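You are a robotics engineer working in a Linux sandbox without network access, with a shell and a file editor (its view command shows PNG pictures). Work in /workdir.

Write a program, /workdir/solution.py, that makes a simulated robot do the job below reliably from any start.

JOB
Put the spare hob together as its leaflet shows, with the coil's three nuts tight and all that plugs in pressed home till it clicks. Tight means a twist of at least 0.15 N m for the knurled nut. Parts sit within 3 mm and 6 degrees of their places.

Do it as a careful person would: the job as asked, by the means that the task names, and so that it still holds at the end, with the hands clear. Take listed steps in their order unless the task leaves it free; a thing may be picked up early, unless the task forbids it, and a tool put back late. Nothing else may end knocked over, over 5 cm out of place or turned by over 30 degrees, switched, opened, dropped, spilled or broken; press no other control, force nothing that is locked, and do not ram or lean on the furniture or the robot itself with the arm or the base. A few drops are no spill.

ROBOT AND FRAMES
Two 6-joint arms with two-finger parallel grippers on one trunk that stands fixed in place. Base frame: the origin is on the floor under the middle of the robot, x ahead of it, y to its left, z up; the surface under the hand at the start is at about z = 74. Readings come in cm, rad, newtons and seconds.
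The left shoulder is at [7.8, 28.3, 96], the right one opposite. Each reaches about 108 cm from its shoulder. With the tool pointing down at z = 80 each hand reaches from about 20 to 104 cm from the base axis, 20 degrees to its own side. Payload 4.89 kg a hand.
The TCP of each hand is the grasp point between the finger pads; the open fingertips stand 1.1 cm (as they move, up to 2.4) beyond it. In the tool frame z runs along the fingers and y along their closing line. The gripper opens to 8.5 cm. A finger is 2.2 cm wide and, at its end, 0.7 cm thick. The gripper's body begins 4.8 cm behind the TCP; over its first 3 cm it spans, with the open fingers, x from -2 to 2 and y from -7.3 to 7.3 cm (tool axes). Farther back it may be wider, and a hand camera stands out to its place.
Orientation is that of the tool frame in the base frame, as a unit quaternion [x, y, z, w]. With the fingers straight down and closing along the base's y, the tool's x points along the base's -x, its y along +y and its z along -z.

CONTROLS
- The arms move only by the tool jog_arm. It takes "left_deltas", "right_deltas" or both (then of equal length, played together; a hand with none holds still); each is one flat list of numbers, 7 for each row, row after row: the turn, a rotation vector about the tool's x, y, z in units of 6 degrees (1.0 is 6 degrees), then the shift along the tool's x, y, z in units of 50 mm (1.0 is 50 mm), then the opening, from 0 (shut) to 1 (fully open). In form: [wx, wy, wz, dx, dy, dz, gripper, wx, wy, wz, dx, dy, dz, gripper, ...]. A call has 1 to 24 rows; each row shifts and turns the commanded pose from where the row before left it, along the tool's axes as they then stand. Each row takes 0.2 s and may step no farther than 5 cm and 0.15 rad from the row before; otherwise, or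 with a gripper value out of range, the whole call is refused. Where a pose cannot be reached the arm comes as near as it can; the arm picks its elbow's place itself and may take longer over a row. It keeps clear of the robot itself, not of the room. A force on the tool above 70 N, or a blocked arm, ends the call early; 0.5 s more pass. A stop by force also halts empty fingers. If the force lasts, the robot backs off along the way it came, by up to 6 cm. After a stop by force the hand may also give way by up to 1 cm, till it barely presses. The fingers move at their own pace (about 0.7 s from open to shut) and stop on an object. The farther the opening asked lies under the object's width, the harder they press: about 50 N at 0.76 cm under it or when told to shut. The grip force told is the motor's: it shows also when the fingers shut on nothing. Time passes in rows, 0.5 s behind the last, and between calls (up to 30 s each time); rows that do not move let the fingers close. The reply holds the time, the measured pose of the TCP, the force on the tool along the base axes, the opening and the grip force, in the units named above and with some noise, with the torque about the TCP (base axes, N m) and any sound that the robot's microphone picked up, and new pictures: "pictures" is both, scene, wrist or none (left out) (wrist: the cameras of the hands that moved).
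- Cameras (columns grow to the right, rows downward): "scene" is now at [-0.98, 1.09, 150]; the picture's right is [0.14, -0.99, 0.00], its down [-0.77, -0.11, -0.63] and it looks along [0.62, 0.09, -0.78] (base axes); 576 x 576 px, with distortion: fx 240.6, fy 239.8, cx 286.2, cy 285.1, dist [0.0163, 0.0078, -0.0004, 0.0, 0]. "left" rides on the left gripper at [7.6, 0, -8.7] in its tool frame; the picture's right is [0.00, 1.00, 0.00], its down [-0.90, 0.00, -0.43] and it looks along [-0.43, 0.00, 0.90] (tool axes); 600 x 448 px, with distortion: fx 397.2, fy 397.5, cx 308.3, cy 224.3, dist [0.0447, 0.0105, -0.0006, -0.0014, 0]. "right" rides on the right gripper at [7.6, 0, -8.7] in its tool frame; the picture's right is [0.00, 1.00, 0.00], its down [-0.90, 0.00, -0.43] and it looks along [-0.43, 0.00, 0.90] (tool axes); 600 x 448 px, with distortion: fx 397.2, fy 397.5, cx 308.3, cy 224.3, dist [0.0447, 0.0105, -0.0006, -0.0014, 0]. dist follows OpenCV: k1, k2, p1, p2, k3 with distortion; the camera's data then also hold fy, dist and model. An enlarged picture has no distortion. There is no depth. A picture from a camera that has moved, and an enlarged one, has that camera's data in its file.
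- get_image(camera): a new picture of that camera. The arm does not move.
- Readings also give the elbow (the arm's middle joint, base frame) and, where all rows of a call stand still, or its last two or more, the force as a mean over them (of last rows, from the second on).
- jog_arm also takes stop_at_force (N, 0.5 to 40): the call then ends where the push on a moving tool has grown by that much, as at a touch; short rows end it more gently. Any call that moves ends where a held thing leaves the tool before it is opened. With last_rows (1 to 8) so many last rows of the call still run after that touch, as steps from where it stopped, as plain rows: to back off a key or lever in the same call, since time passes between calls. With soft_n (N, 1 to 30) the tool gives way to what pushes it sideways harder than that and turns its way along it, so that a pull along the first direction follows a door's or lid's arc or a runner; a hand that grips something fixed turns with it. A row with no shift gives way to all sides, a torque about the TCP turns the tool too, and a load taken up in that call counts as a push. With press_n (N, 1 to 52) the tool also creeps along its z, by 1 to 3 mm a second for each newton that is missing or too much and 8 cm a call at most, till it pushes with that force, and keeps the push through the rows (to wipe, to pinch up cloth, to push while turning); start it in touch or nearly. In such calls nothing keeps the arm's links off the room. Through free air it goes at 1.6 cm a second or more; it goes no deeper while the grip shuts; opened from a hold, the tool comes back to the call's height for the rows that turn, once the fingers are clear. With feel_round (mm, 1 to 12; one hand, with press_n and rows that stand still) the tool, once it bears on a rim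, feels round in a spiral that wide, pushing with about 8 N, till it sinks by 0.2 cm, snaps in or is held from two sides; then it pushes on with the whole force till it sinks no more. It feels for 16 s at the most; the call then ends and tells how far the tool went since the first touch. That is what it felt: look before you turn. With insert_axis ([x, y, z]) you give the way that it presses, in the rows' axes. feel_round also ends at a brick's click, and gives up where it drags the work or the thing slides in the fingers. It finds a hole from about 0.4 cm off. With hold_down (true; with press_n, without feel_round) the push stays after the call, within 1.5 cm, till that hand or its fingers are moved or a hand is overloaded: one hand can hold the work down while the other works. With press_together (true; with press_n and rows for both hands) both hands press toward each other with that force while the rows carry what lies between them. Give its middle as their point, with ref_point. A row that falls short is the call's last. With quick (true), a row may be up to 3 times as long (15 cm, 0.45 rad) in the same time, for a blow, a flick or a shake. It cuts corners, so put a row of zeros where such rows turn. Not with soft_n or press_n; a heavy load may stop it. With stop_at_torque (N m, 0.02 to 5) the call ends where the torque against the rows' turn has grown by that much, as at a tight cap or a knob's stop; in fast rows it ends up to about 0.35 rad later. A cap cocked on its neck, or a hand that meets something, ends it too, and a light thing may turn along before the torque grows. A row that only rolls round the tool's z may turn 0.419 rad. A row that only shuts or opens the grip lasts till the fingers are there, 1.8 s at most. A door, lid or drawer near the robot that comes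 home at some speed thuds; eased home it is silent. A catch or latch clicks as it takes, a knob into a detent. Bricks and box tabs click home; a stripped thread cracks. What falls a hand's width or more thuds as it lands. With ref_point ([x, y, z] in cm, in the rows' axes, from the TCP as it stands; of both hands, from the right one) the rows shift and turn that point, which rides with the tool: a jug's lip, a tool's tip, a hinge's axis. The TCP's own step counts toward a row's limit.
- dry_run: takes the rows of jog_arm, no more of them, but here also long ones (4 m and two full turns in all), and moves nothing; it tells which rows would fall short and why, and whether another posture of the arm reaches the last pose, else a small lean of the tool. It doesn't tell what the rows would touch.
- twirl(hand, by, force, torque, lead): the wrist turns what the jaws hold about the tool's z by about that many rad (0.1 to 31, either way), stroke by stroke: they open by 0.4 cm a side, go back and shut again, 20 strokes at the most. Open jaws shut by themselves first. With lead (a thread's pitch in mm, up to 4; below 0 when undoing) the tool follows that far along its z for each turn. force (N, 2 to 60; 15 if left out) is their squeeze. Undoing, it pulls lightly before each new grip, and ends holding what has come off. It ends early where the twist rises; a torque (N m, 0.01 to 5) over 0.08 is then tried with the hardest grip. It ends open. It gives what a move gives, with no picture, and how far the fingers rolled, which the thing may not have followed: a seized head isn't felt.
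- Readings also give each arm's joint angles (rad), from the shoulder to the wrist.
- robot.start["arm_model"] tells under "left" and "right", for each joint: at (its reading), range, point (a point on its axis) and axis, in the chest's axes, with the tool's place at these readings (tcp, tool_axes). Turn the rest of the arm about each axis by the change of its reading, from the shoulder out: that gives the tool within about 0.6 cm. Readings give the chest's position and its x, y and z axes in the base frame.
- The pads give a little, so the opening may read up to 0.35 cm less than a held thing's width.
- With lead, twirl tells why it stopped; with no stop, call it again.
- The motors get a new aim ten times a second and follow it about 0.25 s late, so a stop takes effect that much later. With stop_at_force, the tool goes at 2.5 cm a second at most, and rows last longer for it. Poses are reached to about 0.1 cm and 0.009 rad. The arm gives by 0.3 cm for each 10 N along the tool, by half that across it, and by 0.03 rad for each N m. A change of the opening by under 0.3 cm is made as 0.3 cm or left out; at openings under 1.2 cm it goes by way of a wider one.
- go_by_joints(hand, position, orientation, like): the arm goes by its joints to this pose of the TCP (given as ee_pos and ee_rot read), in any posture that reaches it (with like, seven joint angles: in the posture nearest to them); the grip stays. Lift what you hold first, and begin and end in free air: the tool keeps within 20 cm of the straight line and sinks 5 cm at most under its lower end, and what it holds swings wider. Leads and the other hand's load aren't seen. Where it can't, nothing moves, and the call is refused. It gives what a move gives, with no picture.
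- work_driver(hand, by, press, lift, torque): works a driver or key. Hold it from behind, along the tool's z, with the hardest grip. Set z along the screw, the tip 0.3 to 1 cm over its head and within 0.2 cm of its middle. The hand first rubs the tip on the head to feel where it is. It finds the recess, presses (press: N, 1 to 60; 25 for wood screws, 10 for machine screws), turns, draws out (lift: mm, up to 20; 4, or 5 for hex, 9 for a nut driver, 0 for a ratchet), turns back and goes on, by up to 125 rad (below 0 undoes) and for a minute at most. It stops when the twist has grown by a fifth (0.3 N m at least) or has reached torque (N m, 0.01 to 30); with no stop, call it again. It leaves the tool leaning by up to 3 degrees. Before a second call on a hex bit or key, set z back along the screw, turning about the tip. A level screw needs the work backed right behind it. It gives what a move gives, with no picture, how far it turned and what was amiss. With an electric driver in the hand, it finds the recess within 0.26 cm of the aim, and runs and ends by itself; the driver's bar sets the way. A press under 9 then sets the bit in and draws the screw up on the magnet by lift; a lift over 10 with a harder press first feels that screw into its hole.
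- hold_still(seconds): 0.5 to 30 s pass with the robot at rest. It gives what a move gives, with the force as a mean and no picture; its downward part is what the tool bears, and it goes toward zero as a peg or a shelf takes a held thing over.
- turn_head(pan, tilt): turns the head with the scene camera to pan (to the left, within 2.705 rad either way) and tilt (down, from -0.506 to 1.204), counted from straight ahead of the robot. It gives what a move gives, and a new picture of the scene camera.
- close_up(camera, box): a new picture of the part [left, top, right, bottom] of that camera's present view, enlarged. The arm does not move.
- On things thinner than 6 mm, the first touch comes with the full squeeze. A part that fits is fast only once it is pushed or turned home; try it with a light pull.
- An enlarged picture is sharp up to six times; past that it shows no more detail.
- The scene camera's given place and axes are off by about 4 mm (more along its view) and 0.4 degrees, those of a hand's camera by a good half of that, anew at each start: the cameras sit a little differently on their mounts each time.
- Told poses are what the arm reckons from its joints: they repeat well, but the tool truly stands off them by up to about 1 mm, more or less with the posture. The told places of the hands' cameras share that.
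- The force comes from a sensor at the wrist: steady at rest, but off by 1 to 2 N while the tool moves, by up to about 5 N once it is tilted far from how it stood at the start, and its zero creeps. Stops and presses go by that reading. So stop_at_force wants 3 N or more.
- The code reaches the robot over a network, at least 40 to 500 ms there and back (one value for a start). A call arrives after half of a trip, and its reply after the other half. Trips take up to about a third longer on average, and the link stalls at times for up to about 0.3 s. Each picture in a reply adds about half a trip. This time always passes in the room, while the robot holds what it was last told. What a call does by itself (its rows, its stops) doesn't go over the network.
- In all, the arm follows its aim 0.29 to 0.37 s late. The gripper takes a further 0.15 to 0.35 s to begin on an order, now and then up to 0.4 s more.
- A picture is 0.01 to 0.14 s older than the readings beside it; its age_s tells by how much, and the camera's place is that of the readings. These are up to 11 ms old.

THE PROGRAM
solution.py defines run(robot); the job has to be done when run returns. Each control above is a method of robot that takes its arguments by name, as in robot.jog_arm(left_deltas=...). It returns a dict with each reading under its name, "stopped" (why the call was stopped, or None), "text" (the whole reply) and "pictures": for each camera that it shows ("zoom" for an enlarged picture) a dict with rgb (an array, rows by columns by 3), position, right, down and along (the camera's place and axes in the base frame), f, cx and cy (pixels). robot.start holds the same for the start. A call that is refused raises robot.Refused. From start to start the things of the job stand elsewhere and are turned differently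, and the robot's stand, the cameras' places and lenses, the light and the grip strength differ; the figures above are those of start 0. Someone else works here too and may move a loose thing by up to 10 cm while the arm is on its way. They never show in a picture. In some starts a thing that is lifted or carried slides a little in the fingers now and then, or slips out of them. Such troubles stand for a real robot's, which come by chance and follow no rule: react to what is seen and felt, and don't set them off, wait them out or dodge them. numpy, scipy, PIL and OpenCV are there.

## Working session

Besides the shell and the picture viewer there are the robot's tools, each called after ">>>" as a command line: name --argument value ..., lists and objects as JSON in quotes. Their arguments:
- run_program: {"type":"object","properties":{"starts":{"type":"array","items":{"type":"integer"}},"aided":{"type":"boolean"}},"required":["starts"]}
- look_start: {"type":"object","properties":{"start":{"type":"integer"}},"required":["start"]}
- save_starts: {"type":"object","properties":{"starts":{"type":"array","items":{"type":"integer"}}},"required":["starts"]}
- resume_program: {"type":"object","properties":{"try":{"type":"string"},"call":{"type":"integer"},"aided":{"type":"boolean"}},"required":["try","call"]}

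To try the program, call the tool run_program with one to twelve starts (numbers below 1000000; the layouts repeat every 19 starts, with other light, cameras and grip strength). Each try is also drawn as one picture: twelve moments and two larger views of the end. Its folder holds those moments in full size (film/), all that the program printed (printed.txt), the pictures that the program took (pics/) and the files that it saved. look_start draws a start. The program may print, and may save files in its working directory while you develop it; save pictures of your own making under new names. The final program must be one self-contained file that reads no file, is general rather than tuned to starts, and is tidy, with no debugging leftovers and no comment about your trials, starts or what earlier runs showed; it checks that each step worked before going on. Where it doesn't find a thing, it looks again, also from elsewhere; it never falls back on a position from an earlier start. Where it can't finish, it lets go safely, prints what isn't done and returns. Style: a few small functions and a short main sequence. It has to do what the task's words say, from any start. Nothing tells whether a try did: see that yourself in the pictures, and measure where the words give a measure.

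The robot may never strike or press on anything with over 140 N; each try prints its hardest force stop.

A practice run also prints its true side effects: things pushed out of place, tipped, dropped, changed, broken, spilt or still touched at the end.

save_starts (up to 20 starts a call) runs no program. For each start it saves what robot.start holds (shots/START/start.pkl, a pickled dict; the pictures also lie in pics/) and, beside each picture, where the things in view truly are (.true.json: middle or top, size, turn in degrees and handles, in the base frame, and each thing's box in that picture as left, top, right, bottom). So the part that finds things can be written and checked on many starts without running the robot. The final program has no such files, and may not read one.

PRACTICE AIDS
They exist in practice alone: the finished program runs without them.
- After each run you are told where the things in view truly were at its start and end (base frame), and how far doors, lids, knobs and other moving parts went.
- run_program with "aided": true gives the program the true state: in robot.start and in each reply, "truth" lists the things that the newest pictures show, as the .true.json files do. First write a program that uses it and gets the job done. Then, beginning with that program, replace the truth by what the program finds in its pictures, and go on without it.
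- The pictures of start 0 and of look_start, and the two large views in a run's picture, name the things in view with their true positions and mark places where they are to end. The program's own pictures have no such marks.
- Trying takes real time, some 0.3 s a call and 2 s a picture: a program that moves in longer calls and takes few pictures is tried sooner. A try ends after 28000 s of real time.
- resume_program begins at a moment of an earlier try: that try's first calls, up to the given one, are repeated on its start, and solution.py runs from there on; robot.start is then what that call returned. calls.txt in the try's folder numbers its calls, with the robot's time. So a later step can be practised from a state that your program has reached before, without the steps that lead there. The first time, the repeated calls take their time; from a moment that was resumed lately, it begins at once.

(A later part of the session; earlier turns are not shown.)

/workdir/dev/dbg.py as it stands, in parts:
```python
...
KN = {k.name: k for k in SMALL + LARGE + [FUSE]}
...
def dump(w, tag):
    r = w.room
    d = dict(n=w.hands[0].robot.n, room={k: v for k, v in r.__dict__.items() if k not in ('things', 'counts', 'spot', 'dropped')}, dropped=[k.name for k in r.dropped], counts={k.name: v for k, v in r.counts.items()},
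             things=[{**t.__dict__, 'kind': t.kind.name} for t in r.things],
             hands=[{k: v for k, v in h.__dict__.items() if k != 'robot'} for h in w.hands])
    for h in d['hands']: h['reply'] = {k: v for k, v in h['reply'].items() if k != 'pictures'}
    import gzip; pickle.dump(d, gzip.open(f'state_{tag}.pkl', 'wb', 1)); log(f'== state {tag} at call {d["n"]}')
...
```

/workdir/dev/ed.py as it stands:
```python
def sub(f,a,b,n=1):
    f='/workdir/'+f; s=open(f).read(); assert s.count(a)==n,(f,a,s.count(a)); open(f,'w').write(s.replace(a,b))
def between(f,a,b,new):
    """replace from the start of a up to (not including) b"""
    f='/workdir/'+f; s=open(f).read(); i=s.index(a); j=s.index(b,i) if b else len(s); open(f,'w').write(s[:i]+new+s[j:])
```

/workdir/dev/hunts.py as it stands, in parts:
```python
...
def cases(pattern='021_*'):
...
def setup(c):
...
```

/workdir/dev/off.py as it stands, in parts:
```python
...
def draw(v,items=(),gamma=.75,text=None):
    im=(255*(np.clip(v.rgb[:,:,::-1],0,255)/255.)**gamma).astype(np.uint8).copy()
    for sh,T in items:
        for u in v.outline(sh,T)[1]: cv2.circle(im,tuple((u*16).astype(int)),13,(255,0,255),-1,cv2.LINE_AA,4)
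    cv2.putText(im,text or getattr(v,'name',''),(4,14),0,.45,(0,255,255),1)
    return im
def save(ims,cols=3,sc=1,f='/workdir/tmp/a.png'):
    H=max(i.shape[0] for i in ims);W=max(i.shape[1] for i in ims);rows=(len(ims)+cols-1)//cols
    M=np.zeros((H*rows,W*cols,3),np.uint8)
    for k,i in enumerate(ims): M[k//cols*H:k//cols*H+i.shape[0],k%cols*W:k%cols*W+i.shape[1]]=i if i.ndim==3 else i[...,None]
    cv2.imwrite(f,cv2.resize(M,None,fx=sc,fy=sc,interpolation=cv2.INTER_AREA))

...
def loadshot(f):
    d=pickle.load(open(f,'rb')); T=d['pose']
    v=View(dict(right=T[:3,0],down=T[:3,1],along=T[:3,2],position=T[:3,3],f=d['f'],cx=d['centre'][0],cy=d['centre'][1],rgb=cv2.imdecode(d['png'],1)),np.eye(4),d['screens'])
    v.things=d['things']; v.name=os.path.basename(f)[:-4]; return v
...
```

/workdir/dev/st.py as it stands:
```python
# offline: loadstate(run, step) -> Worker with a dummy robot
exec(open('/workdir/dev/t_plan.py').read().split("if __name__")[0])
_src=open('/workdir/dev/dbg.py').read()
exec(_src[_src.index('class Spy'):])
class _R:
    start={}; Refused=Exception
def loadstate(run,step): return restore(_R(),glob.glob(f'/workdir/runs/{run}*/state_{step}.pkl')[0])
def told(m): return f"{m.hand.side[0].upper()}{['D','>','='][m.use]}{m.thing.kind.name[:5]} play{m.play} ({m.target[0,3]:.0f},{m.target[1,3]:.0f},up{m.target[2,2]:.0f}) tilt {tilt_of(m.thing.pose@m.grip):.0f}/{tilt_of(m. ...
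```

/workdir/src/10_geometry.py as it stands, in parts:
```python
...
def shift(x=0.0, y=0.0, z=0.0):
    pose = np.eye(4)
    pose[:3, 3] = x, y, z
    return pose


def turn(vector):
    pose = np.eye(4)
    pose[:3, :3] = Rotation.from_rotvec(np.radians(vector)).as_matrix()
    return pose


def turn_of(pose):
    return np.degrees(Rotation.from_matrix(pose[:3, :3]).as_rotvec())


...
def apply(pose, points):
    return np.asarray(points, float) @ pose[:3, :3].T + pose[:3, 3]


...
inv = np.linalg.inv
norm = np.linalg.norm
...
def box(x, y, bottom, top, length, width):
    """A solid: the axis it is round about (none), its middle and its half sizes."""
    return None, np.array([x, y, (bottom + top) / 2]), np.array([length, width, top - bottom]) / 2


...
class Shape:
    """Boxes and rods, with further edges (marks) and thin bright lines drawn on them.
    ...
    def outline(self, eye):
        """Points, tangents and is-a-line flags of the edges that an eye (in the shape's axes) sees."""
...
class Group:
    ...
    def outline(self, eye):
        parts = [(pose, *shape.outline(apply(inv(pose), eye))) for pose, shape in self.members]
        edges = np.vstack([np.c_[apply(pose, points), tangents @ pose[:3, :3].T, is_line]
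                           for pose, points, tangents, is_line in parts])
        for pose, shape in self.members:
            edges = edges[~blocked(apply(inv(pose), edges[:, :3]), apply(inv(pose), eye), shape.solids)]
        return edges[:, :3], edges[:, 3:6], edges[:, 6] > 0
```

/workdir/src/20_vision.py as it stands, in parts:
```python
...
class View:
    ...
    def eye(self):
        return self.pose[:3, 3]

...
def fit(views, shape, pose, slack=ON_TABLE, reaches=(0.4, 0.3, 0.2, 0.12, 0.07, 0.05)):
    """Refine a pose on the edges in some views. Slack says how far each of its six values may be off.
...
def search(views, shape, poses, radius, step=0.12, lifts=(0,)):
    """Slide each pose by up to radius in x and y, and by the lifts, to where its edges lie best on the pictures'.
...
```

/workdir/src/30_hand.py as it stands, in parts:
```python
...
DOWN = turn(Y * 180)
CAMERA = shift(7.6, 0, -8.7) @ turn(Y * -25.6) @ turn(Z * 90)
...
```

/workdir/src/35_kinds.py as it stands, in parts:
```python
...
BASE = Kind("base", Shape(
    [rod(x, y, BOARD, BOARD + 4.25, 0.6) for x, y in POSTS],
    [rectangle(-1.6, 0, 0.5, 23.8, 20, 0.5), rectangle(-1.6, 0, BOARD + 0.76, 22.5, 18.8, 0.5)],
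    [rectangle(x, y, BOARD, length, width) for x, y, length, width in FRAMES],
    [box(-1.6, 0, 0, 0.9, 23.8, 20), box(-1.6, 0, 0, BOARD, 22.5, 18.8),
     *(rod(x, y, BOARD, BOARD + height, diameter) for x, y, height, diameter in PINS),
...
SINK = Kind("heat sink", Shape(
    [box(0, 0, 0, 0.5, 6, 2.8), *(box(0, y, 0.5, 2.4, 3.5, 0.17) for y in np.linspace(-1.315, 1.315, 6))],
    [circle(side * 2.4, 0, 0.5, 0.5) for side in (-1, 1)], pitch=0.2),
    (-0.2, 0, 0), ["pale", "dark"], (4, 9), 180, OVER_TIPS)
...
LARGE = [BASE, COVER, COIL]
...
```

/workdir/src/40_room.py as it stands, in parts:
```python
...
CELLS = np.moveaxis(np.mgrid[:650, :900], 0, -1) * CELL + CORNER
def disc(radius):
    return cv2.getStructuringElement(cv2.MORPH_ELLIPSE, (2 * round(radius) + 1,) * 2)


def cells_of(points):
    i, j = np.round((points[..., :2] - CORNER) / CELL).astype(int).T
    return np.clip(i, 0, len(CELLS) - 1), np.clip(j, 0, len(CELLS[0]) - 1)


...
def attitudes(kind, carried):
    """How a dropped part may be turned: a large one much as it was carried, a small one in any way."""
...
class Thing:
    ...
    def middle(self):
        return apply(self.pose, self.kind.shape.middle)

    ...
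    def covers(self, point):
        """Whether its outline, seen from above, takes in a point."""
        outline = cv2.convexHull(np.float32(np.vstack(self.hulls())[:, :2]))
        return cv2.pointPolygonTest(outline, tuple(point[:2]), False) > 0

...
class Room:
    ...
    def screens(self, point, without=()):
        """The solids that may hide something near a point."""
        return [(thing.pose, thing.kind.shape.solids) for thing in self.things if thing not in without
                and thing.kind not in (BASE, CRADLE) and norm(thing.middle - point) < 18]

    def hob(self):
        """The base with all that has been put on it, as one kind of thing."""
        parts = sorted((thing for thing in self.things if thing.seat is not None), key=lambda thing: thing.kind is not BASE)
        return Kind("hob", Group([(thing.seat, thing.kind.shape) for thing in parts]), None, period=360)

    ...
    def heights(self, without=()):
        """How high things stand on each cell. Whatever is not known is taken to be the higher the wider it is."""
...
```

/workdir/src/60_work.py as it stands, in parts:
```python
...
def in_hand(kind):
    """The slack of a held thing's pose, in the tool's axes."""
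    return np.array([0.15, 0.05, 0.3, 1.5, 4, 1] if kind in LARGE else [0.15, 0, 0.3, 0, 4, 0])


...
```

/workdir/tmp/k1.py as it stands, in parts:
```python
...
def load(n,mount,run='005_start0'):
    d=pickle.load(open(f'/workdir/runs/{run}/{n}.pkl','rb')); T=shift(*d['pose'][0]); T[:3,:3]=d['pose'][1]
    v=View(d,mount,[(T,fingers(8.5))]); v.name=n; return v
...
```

View /workdir/tmp/a.png

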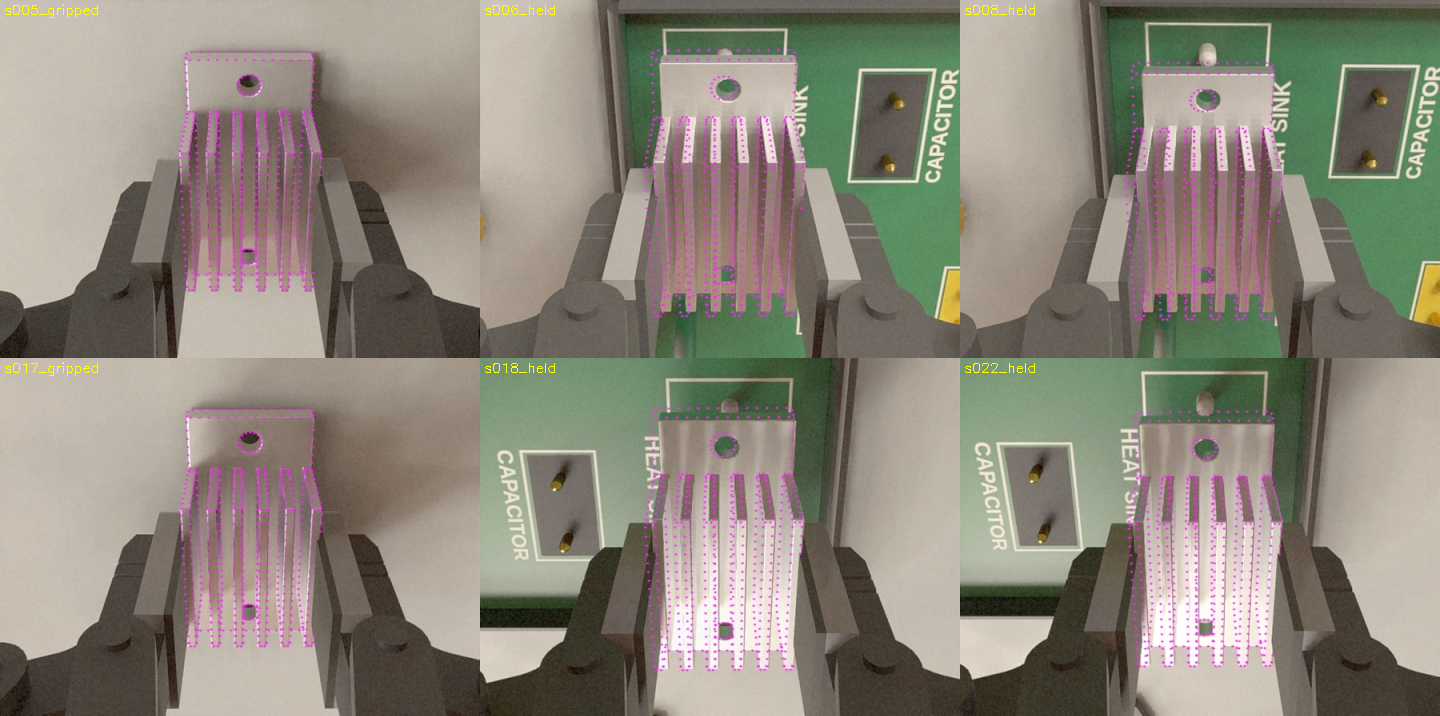

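View /workdir/tmp/b.png

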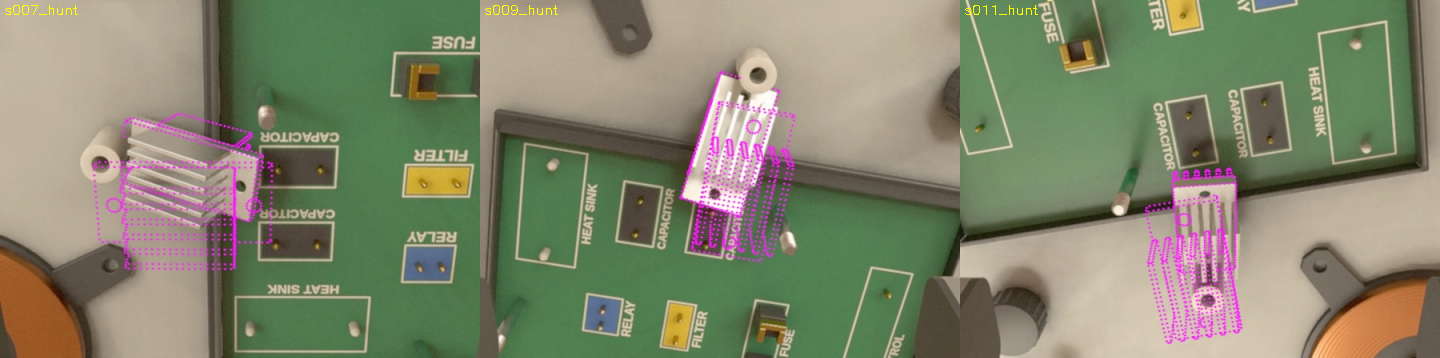

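```bash
cd /workdir && cat > tmp/t1.py <<'E'
exec(open('/workdir/dev/st.py').read())
R='/workdir/runs/022_start32/'
for n in 's006 s008 s010 s012 s018 s020 s022 s024'.split():
    v=loadshot(R+n+'_held.pkl'); name,p=v.things[0]
    out=[]
    for slack in ([.15,0,.3,0,4,0],[.15,.08,.3,0,4,0],[.15,.08,.3,1.5,4,1.5]):
        best=max((fit([v],SINK.shape,shift(-.4*k,0,.45*k)@p,np.array(slack)) for k in (0,.5,1,1.5)),key=score_of)
        out.append(f"{best[1]:.2f} {best[0][:3,3].round(2)} {turn_of(inv(DOWN)@best[0]).round(1)}")
    print(n,p[:3,3].round(2),*out,sep=' | ')
E
python3 tmp/t1.py; grep -h "^held" runs/018_*/log.txt | awk '{print $2}' | sort -n | awk '{a[NR]=$1} END{print NR,a[1],a[int(NR*.02)],a[int(NR*.05)],a[int(NR*.1)],a[int(NR*.25)],a[int(NR*.5)]}'
```

```text
s006 | [0.45 0.03 2.95] | 0.57 [0.6  0.03 2.82] [  2.6   0.1 180. ] | 0.86 [0.13 0.13 3.47] [ -0.3   0.1 180. ] | 0.85 [0.15 0.11 3.43] [ -0.1   0.7 179.6]
s008 | [0.54 0.03 2.77] | 0.56 [0.67 0.03 2.55] [  9.9   0.1 179.7] | 0.82 [0.22 0.13 3.31] [  2.1   0.1 180. ] | 0.59 [0.6  0.07 2.66] [  -8.9    0.6 -179.4]
s010 | [0.63 0.03 2.67] | 0.56 [0.67 0.03 2.6 ] [ 11.8   0.1 179.6] | 0.84 [0.22 0.11 3.36] [  4.    0.1 179.9] | 0.82 [0.27 0.1  3.27] [  5.1   0.2 179.6]
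s012 | [0.6  0.03 2.63] | 0.57 [0.59 0.03 2.65] [ 11.1   0.1 179.6] | 0.86 [0.2  0.12 3.31] [  4.3   0.1 179.9] | 0.84 [0.23 0.11 3.25] [  5.1   0.4 179.6]
s018 | [0.15 0.06 3.06] | 0.56 [0.3  0.06 2.88] [  -2.7   -0.1 -179.7] | 0.82 [-0.06  0.14  3.36] [   0.2   -0.1 -179.7] | 0.82 [-0.06  0.12  3.36] [ -0.1   0.6 179.7]
s020 | [0.17 0.06 2.96] | 0.57 [0.19 0.06 2.95] [  -3.    -0.1 -179.7] | 0.81 [-0.11  0.12  3.35] [  -0.4   -0.1 -179.7] | 0.82 [-0.07  0.11  3.3 ] [  0.9   0.5 179.6]
s022 | [0.1  0.06 3.09] | 0.62 [0.09 0.06 3.1 ] [  -2.7   -0.1 -179.7] | 0.80 [-0.1   0.11  3.37] [  -0.9   -0.1 -179.7] | 0.81 [-0.07  0.09  3.33] [  1.2   0.6 179.7]
s024 | [0.19 0.06 3.02] | 0.55 [0.22 0.06 2.95] [  -5.3   -0.1 -179.6] | 0.80 [-0.06  0.12  3.35] [  -2.1   -0.1 -179.7] | 0.80 [-0.02  0.1   3.29] [  2.3   0.7 179.6]
110 0.55 0.59 0.67 0.74 0.81 0.87
```

```bash
cd /workdir && cat > tmp/t1.py <<'E'
exec(open('/workdir/dev/st.py').read())
for R in ['022_start32','018_start23','018_start24']:
  for f in sorted(glob.glob(f'/workdir/runs/{R}/*_held.pkl'))[:12]:
    d=pickle.load(open(f,'rb')); print(R,f[-13:-9],d['things'][0][0][:8],d['pose'][:3,3],turn_of(inv(CAMERA)@d['pose']).round(2),d['things'][0][1][:3,3].round(2))
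E
python3 tmp/t1.py; sed -n 1,12p runs/022_start32/calls.txt | cut -c1-200
```

```text
022_start32 s006 heat sin [ 7.614 -0.089 -8.911] [0.2  0.11 0.1 ] [0.45 0.03 2.95]
022_start32 s008 heat sin [ 7.616 -0.08  -8.923] [0.17 0.15 0.01] [0.54 0.03 2.77]
022_start32 s010 heat sin [ 7.623 -0.106 -8.887] [0.09 0.14 0.02] [0.63 0.03 2.67]
022_start32 s012 heat sin [ 7.584 -0.093 -8.947] [0.16 0.12 0.02] [0.6  0.03 2.63]
022_start32 s018 heat sin [ 7.419 -0.034 -8.909] [ 0.28 -0.09 -0.03] [0.15 0.06 3.06]
022_start32 s020 heat sin [ 7.367 -0.043 -8.944] [ 0.3  -0.1  -0.01] [0.17 0.06 2.96]
022_start32 s022 heat sin [ 7.393 -0.071 -8.893] [ 0.15 -0.05 -0.02] [0.1  0.06 3.09]
022_start32 s024 heat sin [ 7.416 -0.046 -8.893] [ 0.17 -0.09  0.03] [0.19 0.06 3.02]
022_start32 s032 heat sin [ 7.385 -0.063 -8.937] [ 0.24 -0.02 -0.1 ] [0.12 0.09 3.25]
018_start23 s005 choke [ 7.221 -0.029 -8.43 ] [ 0.26  0.25 -0.06] [ 0.11 -0.02  2.57]
018_start23 s013 heat sin [ 7.337 -0.068 -8.414] [ 0.3   0.27 -0.08] [ 0.12 -0.09  3.56]
018_start23 s019 fan [ 7.209  0.016 -8.416] [ 0.23  0.19 -0.01] [ 0.05 -0.    3.02]
018_start23 s029 filter [ 7.192 -0.004 -8.431] [ 0.24  0.13 -0.02] [ 0.04 -0.    2.93]
018_start23 s035 relay [ 7.224  0.004 -8.446] [ 0.21  0.17 -0.01] [-0.07 -0.01  3.27]
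018_start23 s043 capacito [ 7.232 -0.019 -8.392] [ 0.26  0.18 -0.05] [-0.   -0.04  3.53]
018_start23 s052 capacito [ 7.257 -0.046 -8.391] [ 0.19  0.23 -0.06] [-0.   -0.1   3.53]
018_start23 s062 control  [ 7.209 -0.098 -8.409] [ 0.18  0.18 -0.11] [ 2.94 -0.08  5.13]
018_start23 s072 fuse [ 7.302 -0.097 -8.438] [0.18 0.11 0.01] [-0.92 -0.04  2.47]
018_start23 s078 spacer [ 7.225  0.011 -8.416] [ 0.29  0.17 -0.11] [ 0.01 -0.01  3.87]
018_start23 s084 spacer [ 7.218 -0.004 -8.423] [ 0.22  0.21 -0.06] [-0.08  0.    3.8 ]
018_start23 s090 spacer [ 7.211  0.046 -8.455] [ 0.3   0.21 -0.02] [-0.06  0.02  3.75]
018_start24 s003 choke [ 7.614  0.322 -8.547] [ 0.22 -0.06 -0.02] [0.05 0.08 2.65]
018_start24 s009 heat sin [ 7.295  0.013 -8.183] [ 0.16 -0.06  0.08] [-0.03 -0.1   3.54]
018_start24 s017 fan [ 7.672  0.254 -8.529] [0.18 0.09 0.04] [0.01 0.05 3.13]
018_start24 s026 filter [ 7.62   0.245 -8.543] [ 0.23 -0.03 -0.05] [-0.14  0.02  3.1 ]
018_start24 s032 relay [ 7.589  0.348 -8.565] [ 0.08 -0.   -0.01] [-0.23  0.12  3.34]
1 1.8 s jog_arm
2 1.9 s close_up
3 3.6 s jog_arm
4 3.7 s close_up
5 5.5 s jog_arm
6 5.6 s close_up
7 7.6 s jog_arm
8 7.6 s close_up
9 9.4 s jog_arm
10 9.6 s close_up
11 11.4 s jog_arm
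12 11.5 s close_up
```

```bash
cd /workdir && cat > tmp/t1.py <<'E'
exec(open('/workdir/dev/st.py').read())
res=collections.defaultdict(list)
for f in sorted(glob.glob('/workdir/runs/01[78]*/*_held.pkl')+glob.glob('/workdir/runs/021*/*_held.pkl')):
    v=loadshot(f); name,p=v.things[0]; k=KN[name]
    if k in LARGE: continue
    a=fit([v],k.shape,p,np.array([.15,0,.3,0,4,0])); b=fit([v],k.shape,p,np.array([.15,.05,.3,0,4,0]))
    res[name].append((a[1],b[1],(b[0]-p)[1,3],norm((b[0]-p)[[0,2],3]),f))
for n,r in res.items():
    a=np.array([x[:4] for x in r]); print(n,len(a),'score',np.percentile(a[:,0],[0,10,50]).round(2),np.percentile(a[:,1],[0,10,50]).round(2),'dy',np.percentile(abs(a[:,2]),[50,90,100]).round(2),'dxz',np.percentile(a[:,3],[50,90,100]).round(2))
E
python3 tmp/t1.py
```

```text
choke 14 score [0.7  0.76 0.91] [0.85 0.89 0.91] dy [0.   0.05 0.12] dxz [0.01 0.07 0.13]
heat sink 13 score [0.44 0.55 0.81] [0.55 0.81 0.84] dy [0.   0.08 0.11] dxz [0.02 0.17 0.7 ]
fan 13 score [0.64 0.78 0.95] [0.92 0.94 0.95] dy [0.   0.06 0.12] dxz [0.   0.02 0.18]
filter 45 score [0.59 0.65 0.85] [0.6  0.75 0.93] dy [0.03 0.08 0.1 ] dxz [0.04 0.13 0.21]
relay 16 score [0.6  0.62 0.91] [0.66 0.68 0.92] dy [0.01 0.03 0.03] dxz [0.03 0.06 0.09]
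capacitor 20 score [0.85 0.87 0.92] [0.85 0.88 0.93] dy [0.01 0.05 0.08] dxz [0.02 0.05 0.17]
control board 12 score [0.42 0.43 0.73] [0.69 0.75 0.8 ] dy [0.03 0.12 0.13] dxz [0.01 0.05 0.07]
fuse 8 score [0.68 0.7  0.81] [0.7  0.73 0.83] dy [0.02 0.03 0.04] dxz [0.04 0.06 0.11]
spacer 25 score [0.8  0.81 0.86] [0.8  0.83 0.86] dy [0.   0.03 0.04] dxz [0.01 0.04 0.05]
nut 21 score [0.79 0.82 0.86] [0.82 0.85 0.87] dy [0.01 0.03 0.04] dxz [0.04 0.07 0.08]
red cap 6 score [0.83 0.84 0.92] [0.87 0.9  0.92] dy [0.01 0.02 0.03] dxz [0.01 0.05 0.07]
knob 60 score [0.38 0.56 0.76] [0.67 0.75 0.8 ] dy [0.04 0.09 0.13] dxz [0.02 0.17 0.28]
```

```bash
cd /workdir && python3 - <<'E'
exec(open('dev/ed.py').read())
sub('src/60_work.py',"[0.15, 0.05, 0.3, 1.5, 4, 1] if kind in LARGE else [0.15, 0, 0.3, 0, 4, 0])","[0.15, 0.05, 0.3, 1.5 * (kind in LARGE), 4, kind in LARGE])")
E
grep -h -A3 "^HUNT " runs/022_start3[45]/log.txt | cut -c1-250; grep -n "hunt" runs/022_start35/log.txt | head; ls runs/022_start35 runs/022_start34 | grep hunt.pkl | tr '\n' ' '
cat > tmp/t1.py <<'E'
exec(open('/workdir/dev/st.py').read())
w=loadstate('022_start36',1); room=w.room
room.things=[t for t in room.things if t.kind is not SINK]
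views=[loadshot(f'/workdir/runs/022_start36/s0{n:02}_hunt.pkl') for n in (7,9,11)]
best=[]
for yaw in (81,-99):
  for d in range(0,360,30):
    p=shift(72.8,17.4,76.5)@turn(27*np.array([np.cos(np.radians(d)),np.sin(np.radians(d)),0]))@turn(Z*yaw)@shift(*-SINK.shape.middle)
    best.append(fit(views,SINK.shape,p,np.array([1,1,1,15,15,15])))
best.sort(key=score_of,reverse=True)
for p,s in best[:4]: print(round(s,2),apply(p,SINK.shape.middle),p[:3,2])
p=best[0][0]
print(search(views,SINK.shape,[p],1,.23,np.arange(-.9,1,.3))[0][1])
save([draw(v,[(SINK.shape,p)]) for v in views],3,.8)
E
python3 tmp/t1.py
```

```text
HUNT heat sink [71.15 11.61 75.15] 2.74
TRUTH {('heat sink', 71.3, 12.8, 76.8, 90.0, 70)}
spotted [(0.5, 71.5, 13.5, 76.3, -1.0), (0.56, 70.7, 12.8, 76.7, -0.0), (0.55, 70.7, 12.7, 76.5, -0.1), (0.52, 70.8, 13.0, 77.1, -0.1)]
best 0.56 [70.73 12.75 76.75] -0.04
--
HUNT heat sink [71.15 11.61 75.15] 2.74
TRUTH {('heat sink', 71.3, 12.8, 76.8, 90.0, 70)}
spotted [(0.49, 71.5, 13.5, 76.3, -1.0), (0.56, 71.2, 12.9, 76.9, 0.3), (0.55, 70.7, 12.7, 76.9, -0.0), (0.53, 71.7, 13.4, 76.2, -0.9)]
best 0.56 [71.19 12.91 76.86] 0.26
s006_hunt.pkl s007_hunt.pkl s008_hunt.pkl s009_hunt.pkl s010_hunt.pkl s011_hunt.pkl s016_hunt.pkl s017_hunt.pkl s018_hunt.pkl s019_hunt.pkl s020_hunt.pkl s021_hunt.pkl 0.78 [72.866 17.551 76.49 ] [-0.006 -0.447  0.894]
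0.78 [72.866 17.551 76.49 ] [-0.006 -0.447  0.894]
0.53 [72.83  17.449 76.488] [0.137 0.374 0.917]
0.53 [72.83  17.449 76.488] [0.137 0.374 0.917]
0.53441536
```

View /workdir/tmp/a.png

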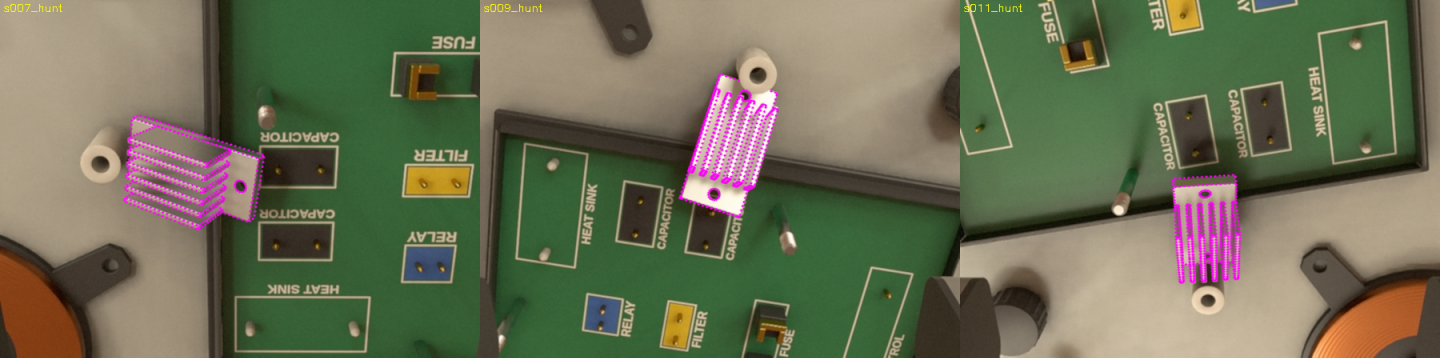

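```bash
cd /workdir && cat > tmp/t2.py <<'E'
exec(open('/workdir/dev/hunts.py').read())
def log(*a): pass
def allcases():
    out=[]
    for run,ns,tr in (('022_start36',(7,9,11),(72.8,17.4,76.5)),('022_start35',(7,9,11),(71.3,12.8,76.8))):
        room=loadstate(run,1).room; room.things=[t for t in room.things if t.kind is not SINK]
        out.append((run,room,[loadshot(f'/workdir/runs/{run}/s0{n:02}_hunt.pkl') for n in ns],SINK,np.array(tr)))
    for c in cases():
        if not c['first']: continue
        room,views,kind,carried,tr=setup(c)
        base=next(t for t in room.things if t.kind is BASE)
        if tr is None or kind in LARGE or tr[3]<75.3 or not base.covers(np.array(tr[1:4])): continue
        for v in views:
            p,s=fit([v],room.hob().shape,base.pose,np.array([1,1,.3,.4,.4,3]))
            if s>.5: v.pose=base.pose@inv(p)@v.pose
            v.screens=v.screens+room.screens(np.array(tr[1:4]))
        out.append((c['run']+f"_{c['step']}",room,views,kind,np.array(tr[1:4])))
    return out
if __name__=='__main__':
  for k,(name,room,views,kind,tr) in enumerate(allcases()):
    if k%2!=int(sys.argv[1]): continue
    t0=time.process_time(); shape=kind.shape; reach=1+shape.radius/2; point=tr+[.7,-.5,0]; heights=np.float32(room.heights()); found=[]
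    turns=[a@shift(*-shape.middle) for a in attitudes(kind,np.eye(4))]
    top=min(heights[norm(CELLS-point[:2],axis=2)<reach+shape.radius].max(),room.level+6)
    for z in np.arange(room.level+1.8,top+shape.middle[2]+1.2,2.1):
        found+=search(views,shape,[shift(*point[:2],z)@p for p in turns],reach,np.clip(shape.radius/15,.12,.3),np.arange(-.9,1,.3))
    t1=time.process_time()
    under,beside=cv2.erode(heights,disc(1)),cv2.dilate(heights,disc(3)); rows=[]
    for pose,sc in sorted(found,key=score_of,reverse=True):
        pts=apply(pose,shape.skin)
        if (pts[:,2]<beside[cells_of(pts)]+.6).any() and not (pts[:,2]<under[cells_of(pts)]-.5).mean()>.12:
            p,s=fit(views,shape,pose,np.array([1,1,1,15,15,15])); pts=apply(p,shape.skin)
            rows.append((pose,sc,p,s,(pts[:,2]<under[cells_of(pts)]-.5).mean(),sum(len(v.outline(shape,pose)[0]) for v in views)))
            if len(rows)>=200: break
    pickle.dump((name,kind.name,tr,rows),open(f'/workdir/tmp/leads{k}.pkl','wb'))
    b=max(range(len(rows)),key=lambda i:rows[i][3])
    print(k,name,kind.name,tr,'best',round(rows[b][3],2),apply(rows[b][2],shape.middle).round(1),'rank',b,'first',next(i for i,r in enumerate(rows) if r[3]>rows[b][3]-.02),'t',round(t1-t0),round(time.process_time()-t1),len(rows),flush=True)
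E
(OMP_NUM_THREADS=1 python3 tmp/t2.py 0 > tmp/o0.txt 2>&1 &  OMP_NUM_THREADS=1 python3 tmp/t2.py 1 > tmp/o1.txt 2>&1; wait); cat tmp/o0.txt tmp/o1.txt
```

```text
0 022_start36 heat sink [72.8 17.4 76.5] best 0.55 [72.9 17.8 76.8] rank 75 first 4 t 66 26 200
2 021_start32_6 capacitor [72.8  7.8 75.9] best 0.83 [72.8  7.8 75.9] rank 8 first 0 t 24 16 200
4 021_start32_9 spacer [81.9 15.2 76.5] best 0.75 [82.  15.1 76.5] rank 0 first 0 t 2 12 152
6 021_start32_13 nut [81.5 13.7 79.2] best 0.79 [81.4 13.7 79.3] rank 6 first 0 t 4 4 38
8 021_start33_6 capacitor [66.1 11.5 76.2] best 0.84 [66.1 11.5 76.1] rank 34 first 0 t 19 11 200
10 021_start34_2 fan [88.  23.7 76.5] best 0.91 [88.  23.6 76.5] rank 0 first 0 t 10 18 200
12 021_start35_1 heat sink [70.1 13.6 76.6] best 0.62 [70.1 13.6 76.3] rank 155 first 155 t 50 21 200
14 021_start35_3 filter [67.5 13.4 75.7] best 0.67 [67.5 13.5 75.8] rank 91 first 3 t 5 12 200
16 021_start36_3 filter [67.6 33.  75.9] best 0.89 [67.7 33.1 76. ] rank 11 first 0 t 16 11 200
18 021_start56_0 choke [85.8 12.1 76.2] best 0.86 [85.6 12.2 76.3] rank 3 first 0 t 1 9 176
20 021_start56_11 spacer [72.9 18.6 75.9] best 0.92 [73.  18.7 75.9] rank 0 first 0 t 3 12 184
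1 022_start35 heat sink [71.3 12.8 76.8] best 0.54 [71.3 13.  77.3] rank 0 first 0 t 48 21 200
3 021_start32_9 spacer [81.9 15.2 76.5] best 0.88 [81.9 15.1 76.5] rank 0 first 0 t 2 13 162
5 021_start32_11 spacer [71.2 13.1 76.5] best 0.91 [71.2 13.1 76.5] rank 0 first 0 t 3 14 167
7 021_start33_0 choke [78.7 20.4 75.8] best 0.79 [78.5 20.4 75.9] rank 9 first 0 t 2 10 141
9 021_start33_7 control board [77.5 18.5 80.5] best 0.58 [77.3 18.5 80.5] rank 1 first 1 t 149 29 200
11 021_start34_3 filter [87.9 17.6 75.9] best 0.92 [88.  17.6 76. ] rank 2 first 0 t 16 12 200
13 021_start35_3 filter [67.5 13.4 75.7] best 0.68 [67.6 13.5 76. ] rank 32 first 1 t 4 9 200
15 021_start36_1 heat sink [73.1 19.8 77.1] best 0.68 [73.1 20.  75.9] rank 0 first 0 t 52 19 200
17 021_start36_15 nut [66.1 33.2 75.8] best 0.79 [66.1 33.3 76.4] rank 46 first 7 t 4 14 200
19 021_start56_3 filter [78.2 17.9 75.9] best 0.9 [78.3 17.9 75.9] rank 1 first 0 t 15 11 200
```

```bash
cd /workdir && cat > tmp/t3.py <<'E'
exec(open('/workdir/tmp/t2.py').read().split("if __name__")[0])
BLOCK=Shape([box(0,0,0,.5,6,2.8),box(0,0,.5,2.4,3.5,2.8)],pitch=.2)
C=allcases()
for k in map(int,sys.argv[1:]):
    name,room,views,kind,tr=C[k]
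    t0=time.process_time(); shape=BLOCK; reach=1+shape.radius/2; point=tr+[.7,-.5,0]; heights=np.float32(room.heights()); found=[]
    turns=[a@shift(*-shape.middle) for a in attitudes(kind,np.eye(4))]
    top=min(heights[norm(CELLS-point[:2],axis=2)<reach+shape.radius].max(),room.level+6)
    for z in np.arange(room.level+1.8,top+shape.middle[2]+1.2,2.1):
        found+=search(views,shape,[shift(*point[:2],z)@p for p in turns],reach,np.clip(shape.radius/15,.12,.3),np.arange(-.9,1,.3))
    t1=time.process_time()
    under,beside=cv2.erode(heights,disc(1)),cv2.dilate(heights,disc(3)); rows=[]
    for pose,sc in sorted(found,key=score_of,reverse=True):
        pts=apply(pose,shape.skin)
        if (pts[:,2]<beside[cells_of(pts)]+.6).any() and not (pts[:,2]<under[cells_of(pts)]-.5).mean()>.12:
            p,s0=fit(views,shape,pose,np.array([1,1,1,15,15,15])); p,s=fit(views,kind.shape,p,np.array([1,1,1,15,15,15]),(.12,.07,.05)); p2,s2=fit(views,kind.shape,pose,np.array([1,1,1,15,15,15]))
            rows.append((pose,sc,p,s,s0,s2))
            if len(rows)>=100: break
    order=sorted(range(len(rows)),key=lambda i:-rows[i][3])[:5]
    print(k,name,tr,'t',round(t1-t0),round(time.process_time()-t1))
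    for i in order: print('   rank',i,'coarse %.2f block %.2f full %.2f direct %.2f'%(rows[i][1],rows[i][4],rows[i][3],rows[i][5]),apply(rows[i][2],shape.middle).round(1),rows[i][2][:3,2].round(2),flush=True)
    save([draw(v,[(kind.shape,rows[order[0]][2])]) for v in views],3,.7,f'/workdir/tmp/k{k}.png')
E
(OMP_NUM_THREADS=1 python3 tmp/t3.py 0 12 > tmp/o0.txt 2>&1 &  OMP_NUM_THREADS=1 python3 tmp/t3.py 1 15 > tmp/o1.txt 2>&1; wait); cat tmp/o0.txt tmp/o1.txt
```

```text
0 022_start36 [72.8 17.4 76.5] t 33 25
   rank 2 coarse 0.72 block 0.79 full 0.78 direct 0.43 [72.9 17.5 76.5] [-0.01 -0.45  0.89]
   rank 49 coarse 0.61 block 0.79 full 0.78 direct 0.44 [72.9 17.5 76.5] [-0.01 -0.45  0.89]
   rank 8 coarse 0.68 block 0.79 full 0.78 direct 0.43 [72.9 17.6 76.5] [-0.01 -0.45  0.89]
   rank 7 coarse 0.68 block 0.79 full 0.78 direct 0.48 [72.9 17.5 76.5] [-0.01 -0.45  0.89]
   rank 58 coarse 0.61 block 0.79 full 0.78 direct 0.44 [72.9 17.6 76.5] [-0.01 -0.45  0.89]
12 021_start35_1 [70.1 13.6 76.6] t 24 19
   rank 1 coarse 0.77 block 0.72 full 0.69 direct 0.70 [70.1 13.7 76.6] [0.25 0.01 0.97]
   rank 2 coarse 0.73 block 0.71 full 0.69 direct 0.68 [70.1 13.7 76.7] [0.25 0.02 0.97]
   rank 0 coarse 0.79 block 0.72 full 0.69 direct 0.68 [70.1 13.7 76.7] [0.25 0.02 0.97]
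   rank 4 coarse 0.71 block 0.60 full 0.63 direct 0.63 [70.1 13.6 76.8] [ 0.26 -0.06  0.96]
   rank 21 coarse 0.65 block 0.61 full 0.61 direct 0.59 [70.1 13.7 76.8] [-0.01  0.    1.  ]
1 022_start35 [71.3 12.8 76.8] t 22 19
   rank 1 coarse 0.71 block 0.70 full 0.74 direct 0.56 [71.3 12.8 77. ] [ 0.94 -0.    0.34]
   rank 2 coarse 0.70 block 0.73 full 0.69 direct 0.49 [71.3 12.8 76.9] [ 0.95 -0.    0.31]
   rank 3 coarse 0.70 block 0.69 full 0.69 direct 0.52 [71.3 12.8 76.9] [ 0.94 -0.    0.35]
   rank 22 coarse 0.68 block 0.60 full 0.63 direct 0.47 [71.2 12.9 76.9] [ 0.96 -0.    0.28]
   rank 71 coarse 0.65 block 0.49 full 0.52 direct 0.49 [71.5 13.3 77. ] [ 0.32  0.13 -0.94]
15 021_start36_1 [73.1 19.8 77.1] t 37 22
   rank 4 coarse 0.73 block 0.69 full 0.73 direct 0.63 [73.1 19.9 77.1] [-0.01  0.07  1.  ]
   rank 5 coarse 0.73 block 0.74 full 0.72 direct 0.72 [73.1 19.9 77. ] [-0.03  0.05  1.  ]
   rank 0 coarse 0.77 block 0.75 full 0.72 direct 0.72 [73.1 19.9 77. ] [-0.03  0.05  1.  ]
   rank 14 coarse 0.71 block 0.74 full 0.72 direct 0.62 [73.1 19.9 77. ] [-0.03  0.05  1.  ]
   rank 20 coarse 0.69 block 0.68 full 0.68 direct 0.68 [73.1 20.  75.9] [-0.01  0.23 -0.97]
```

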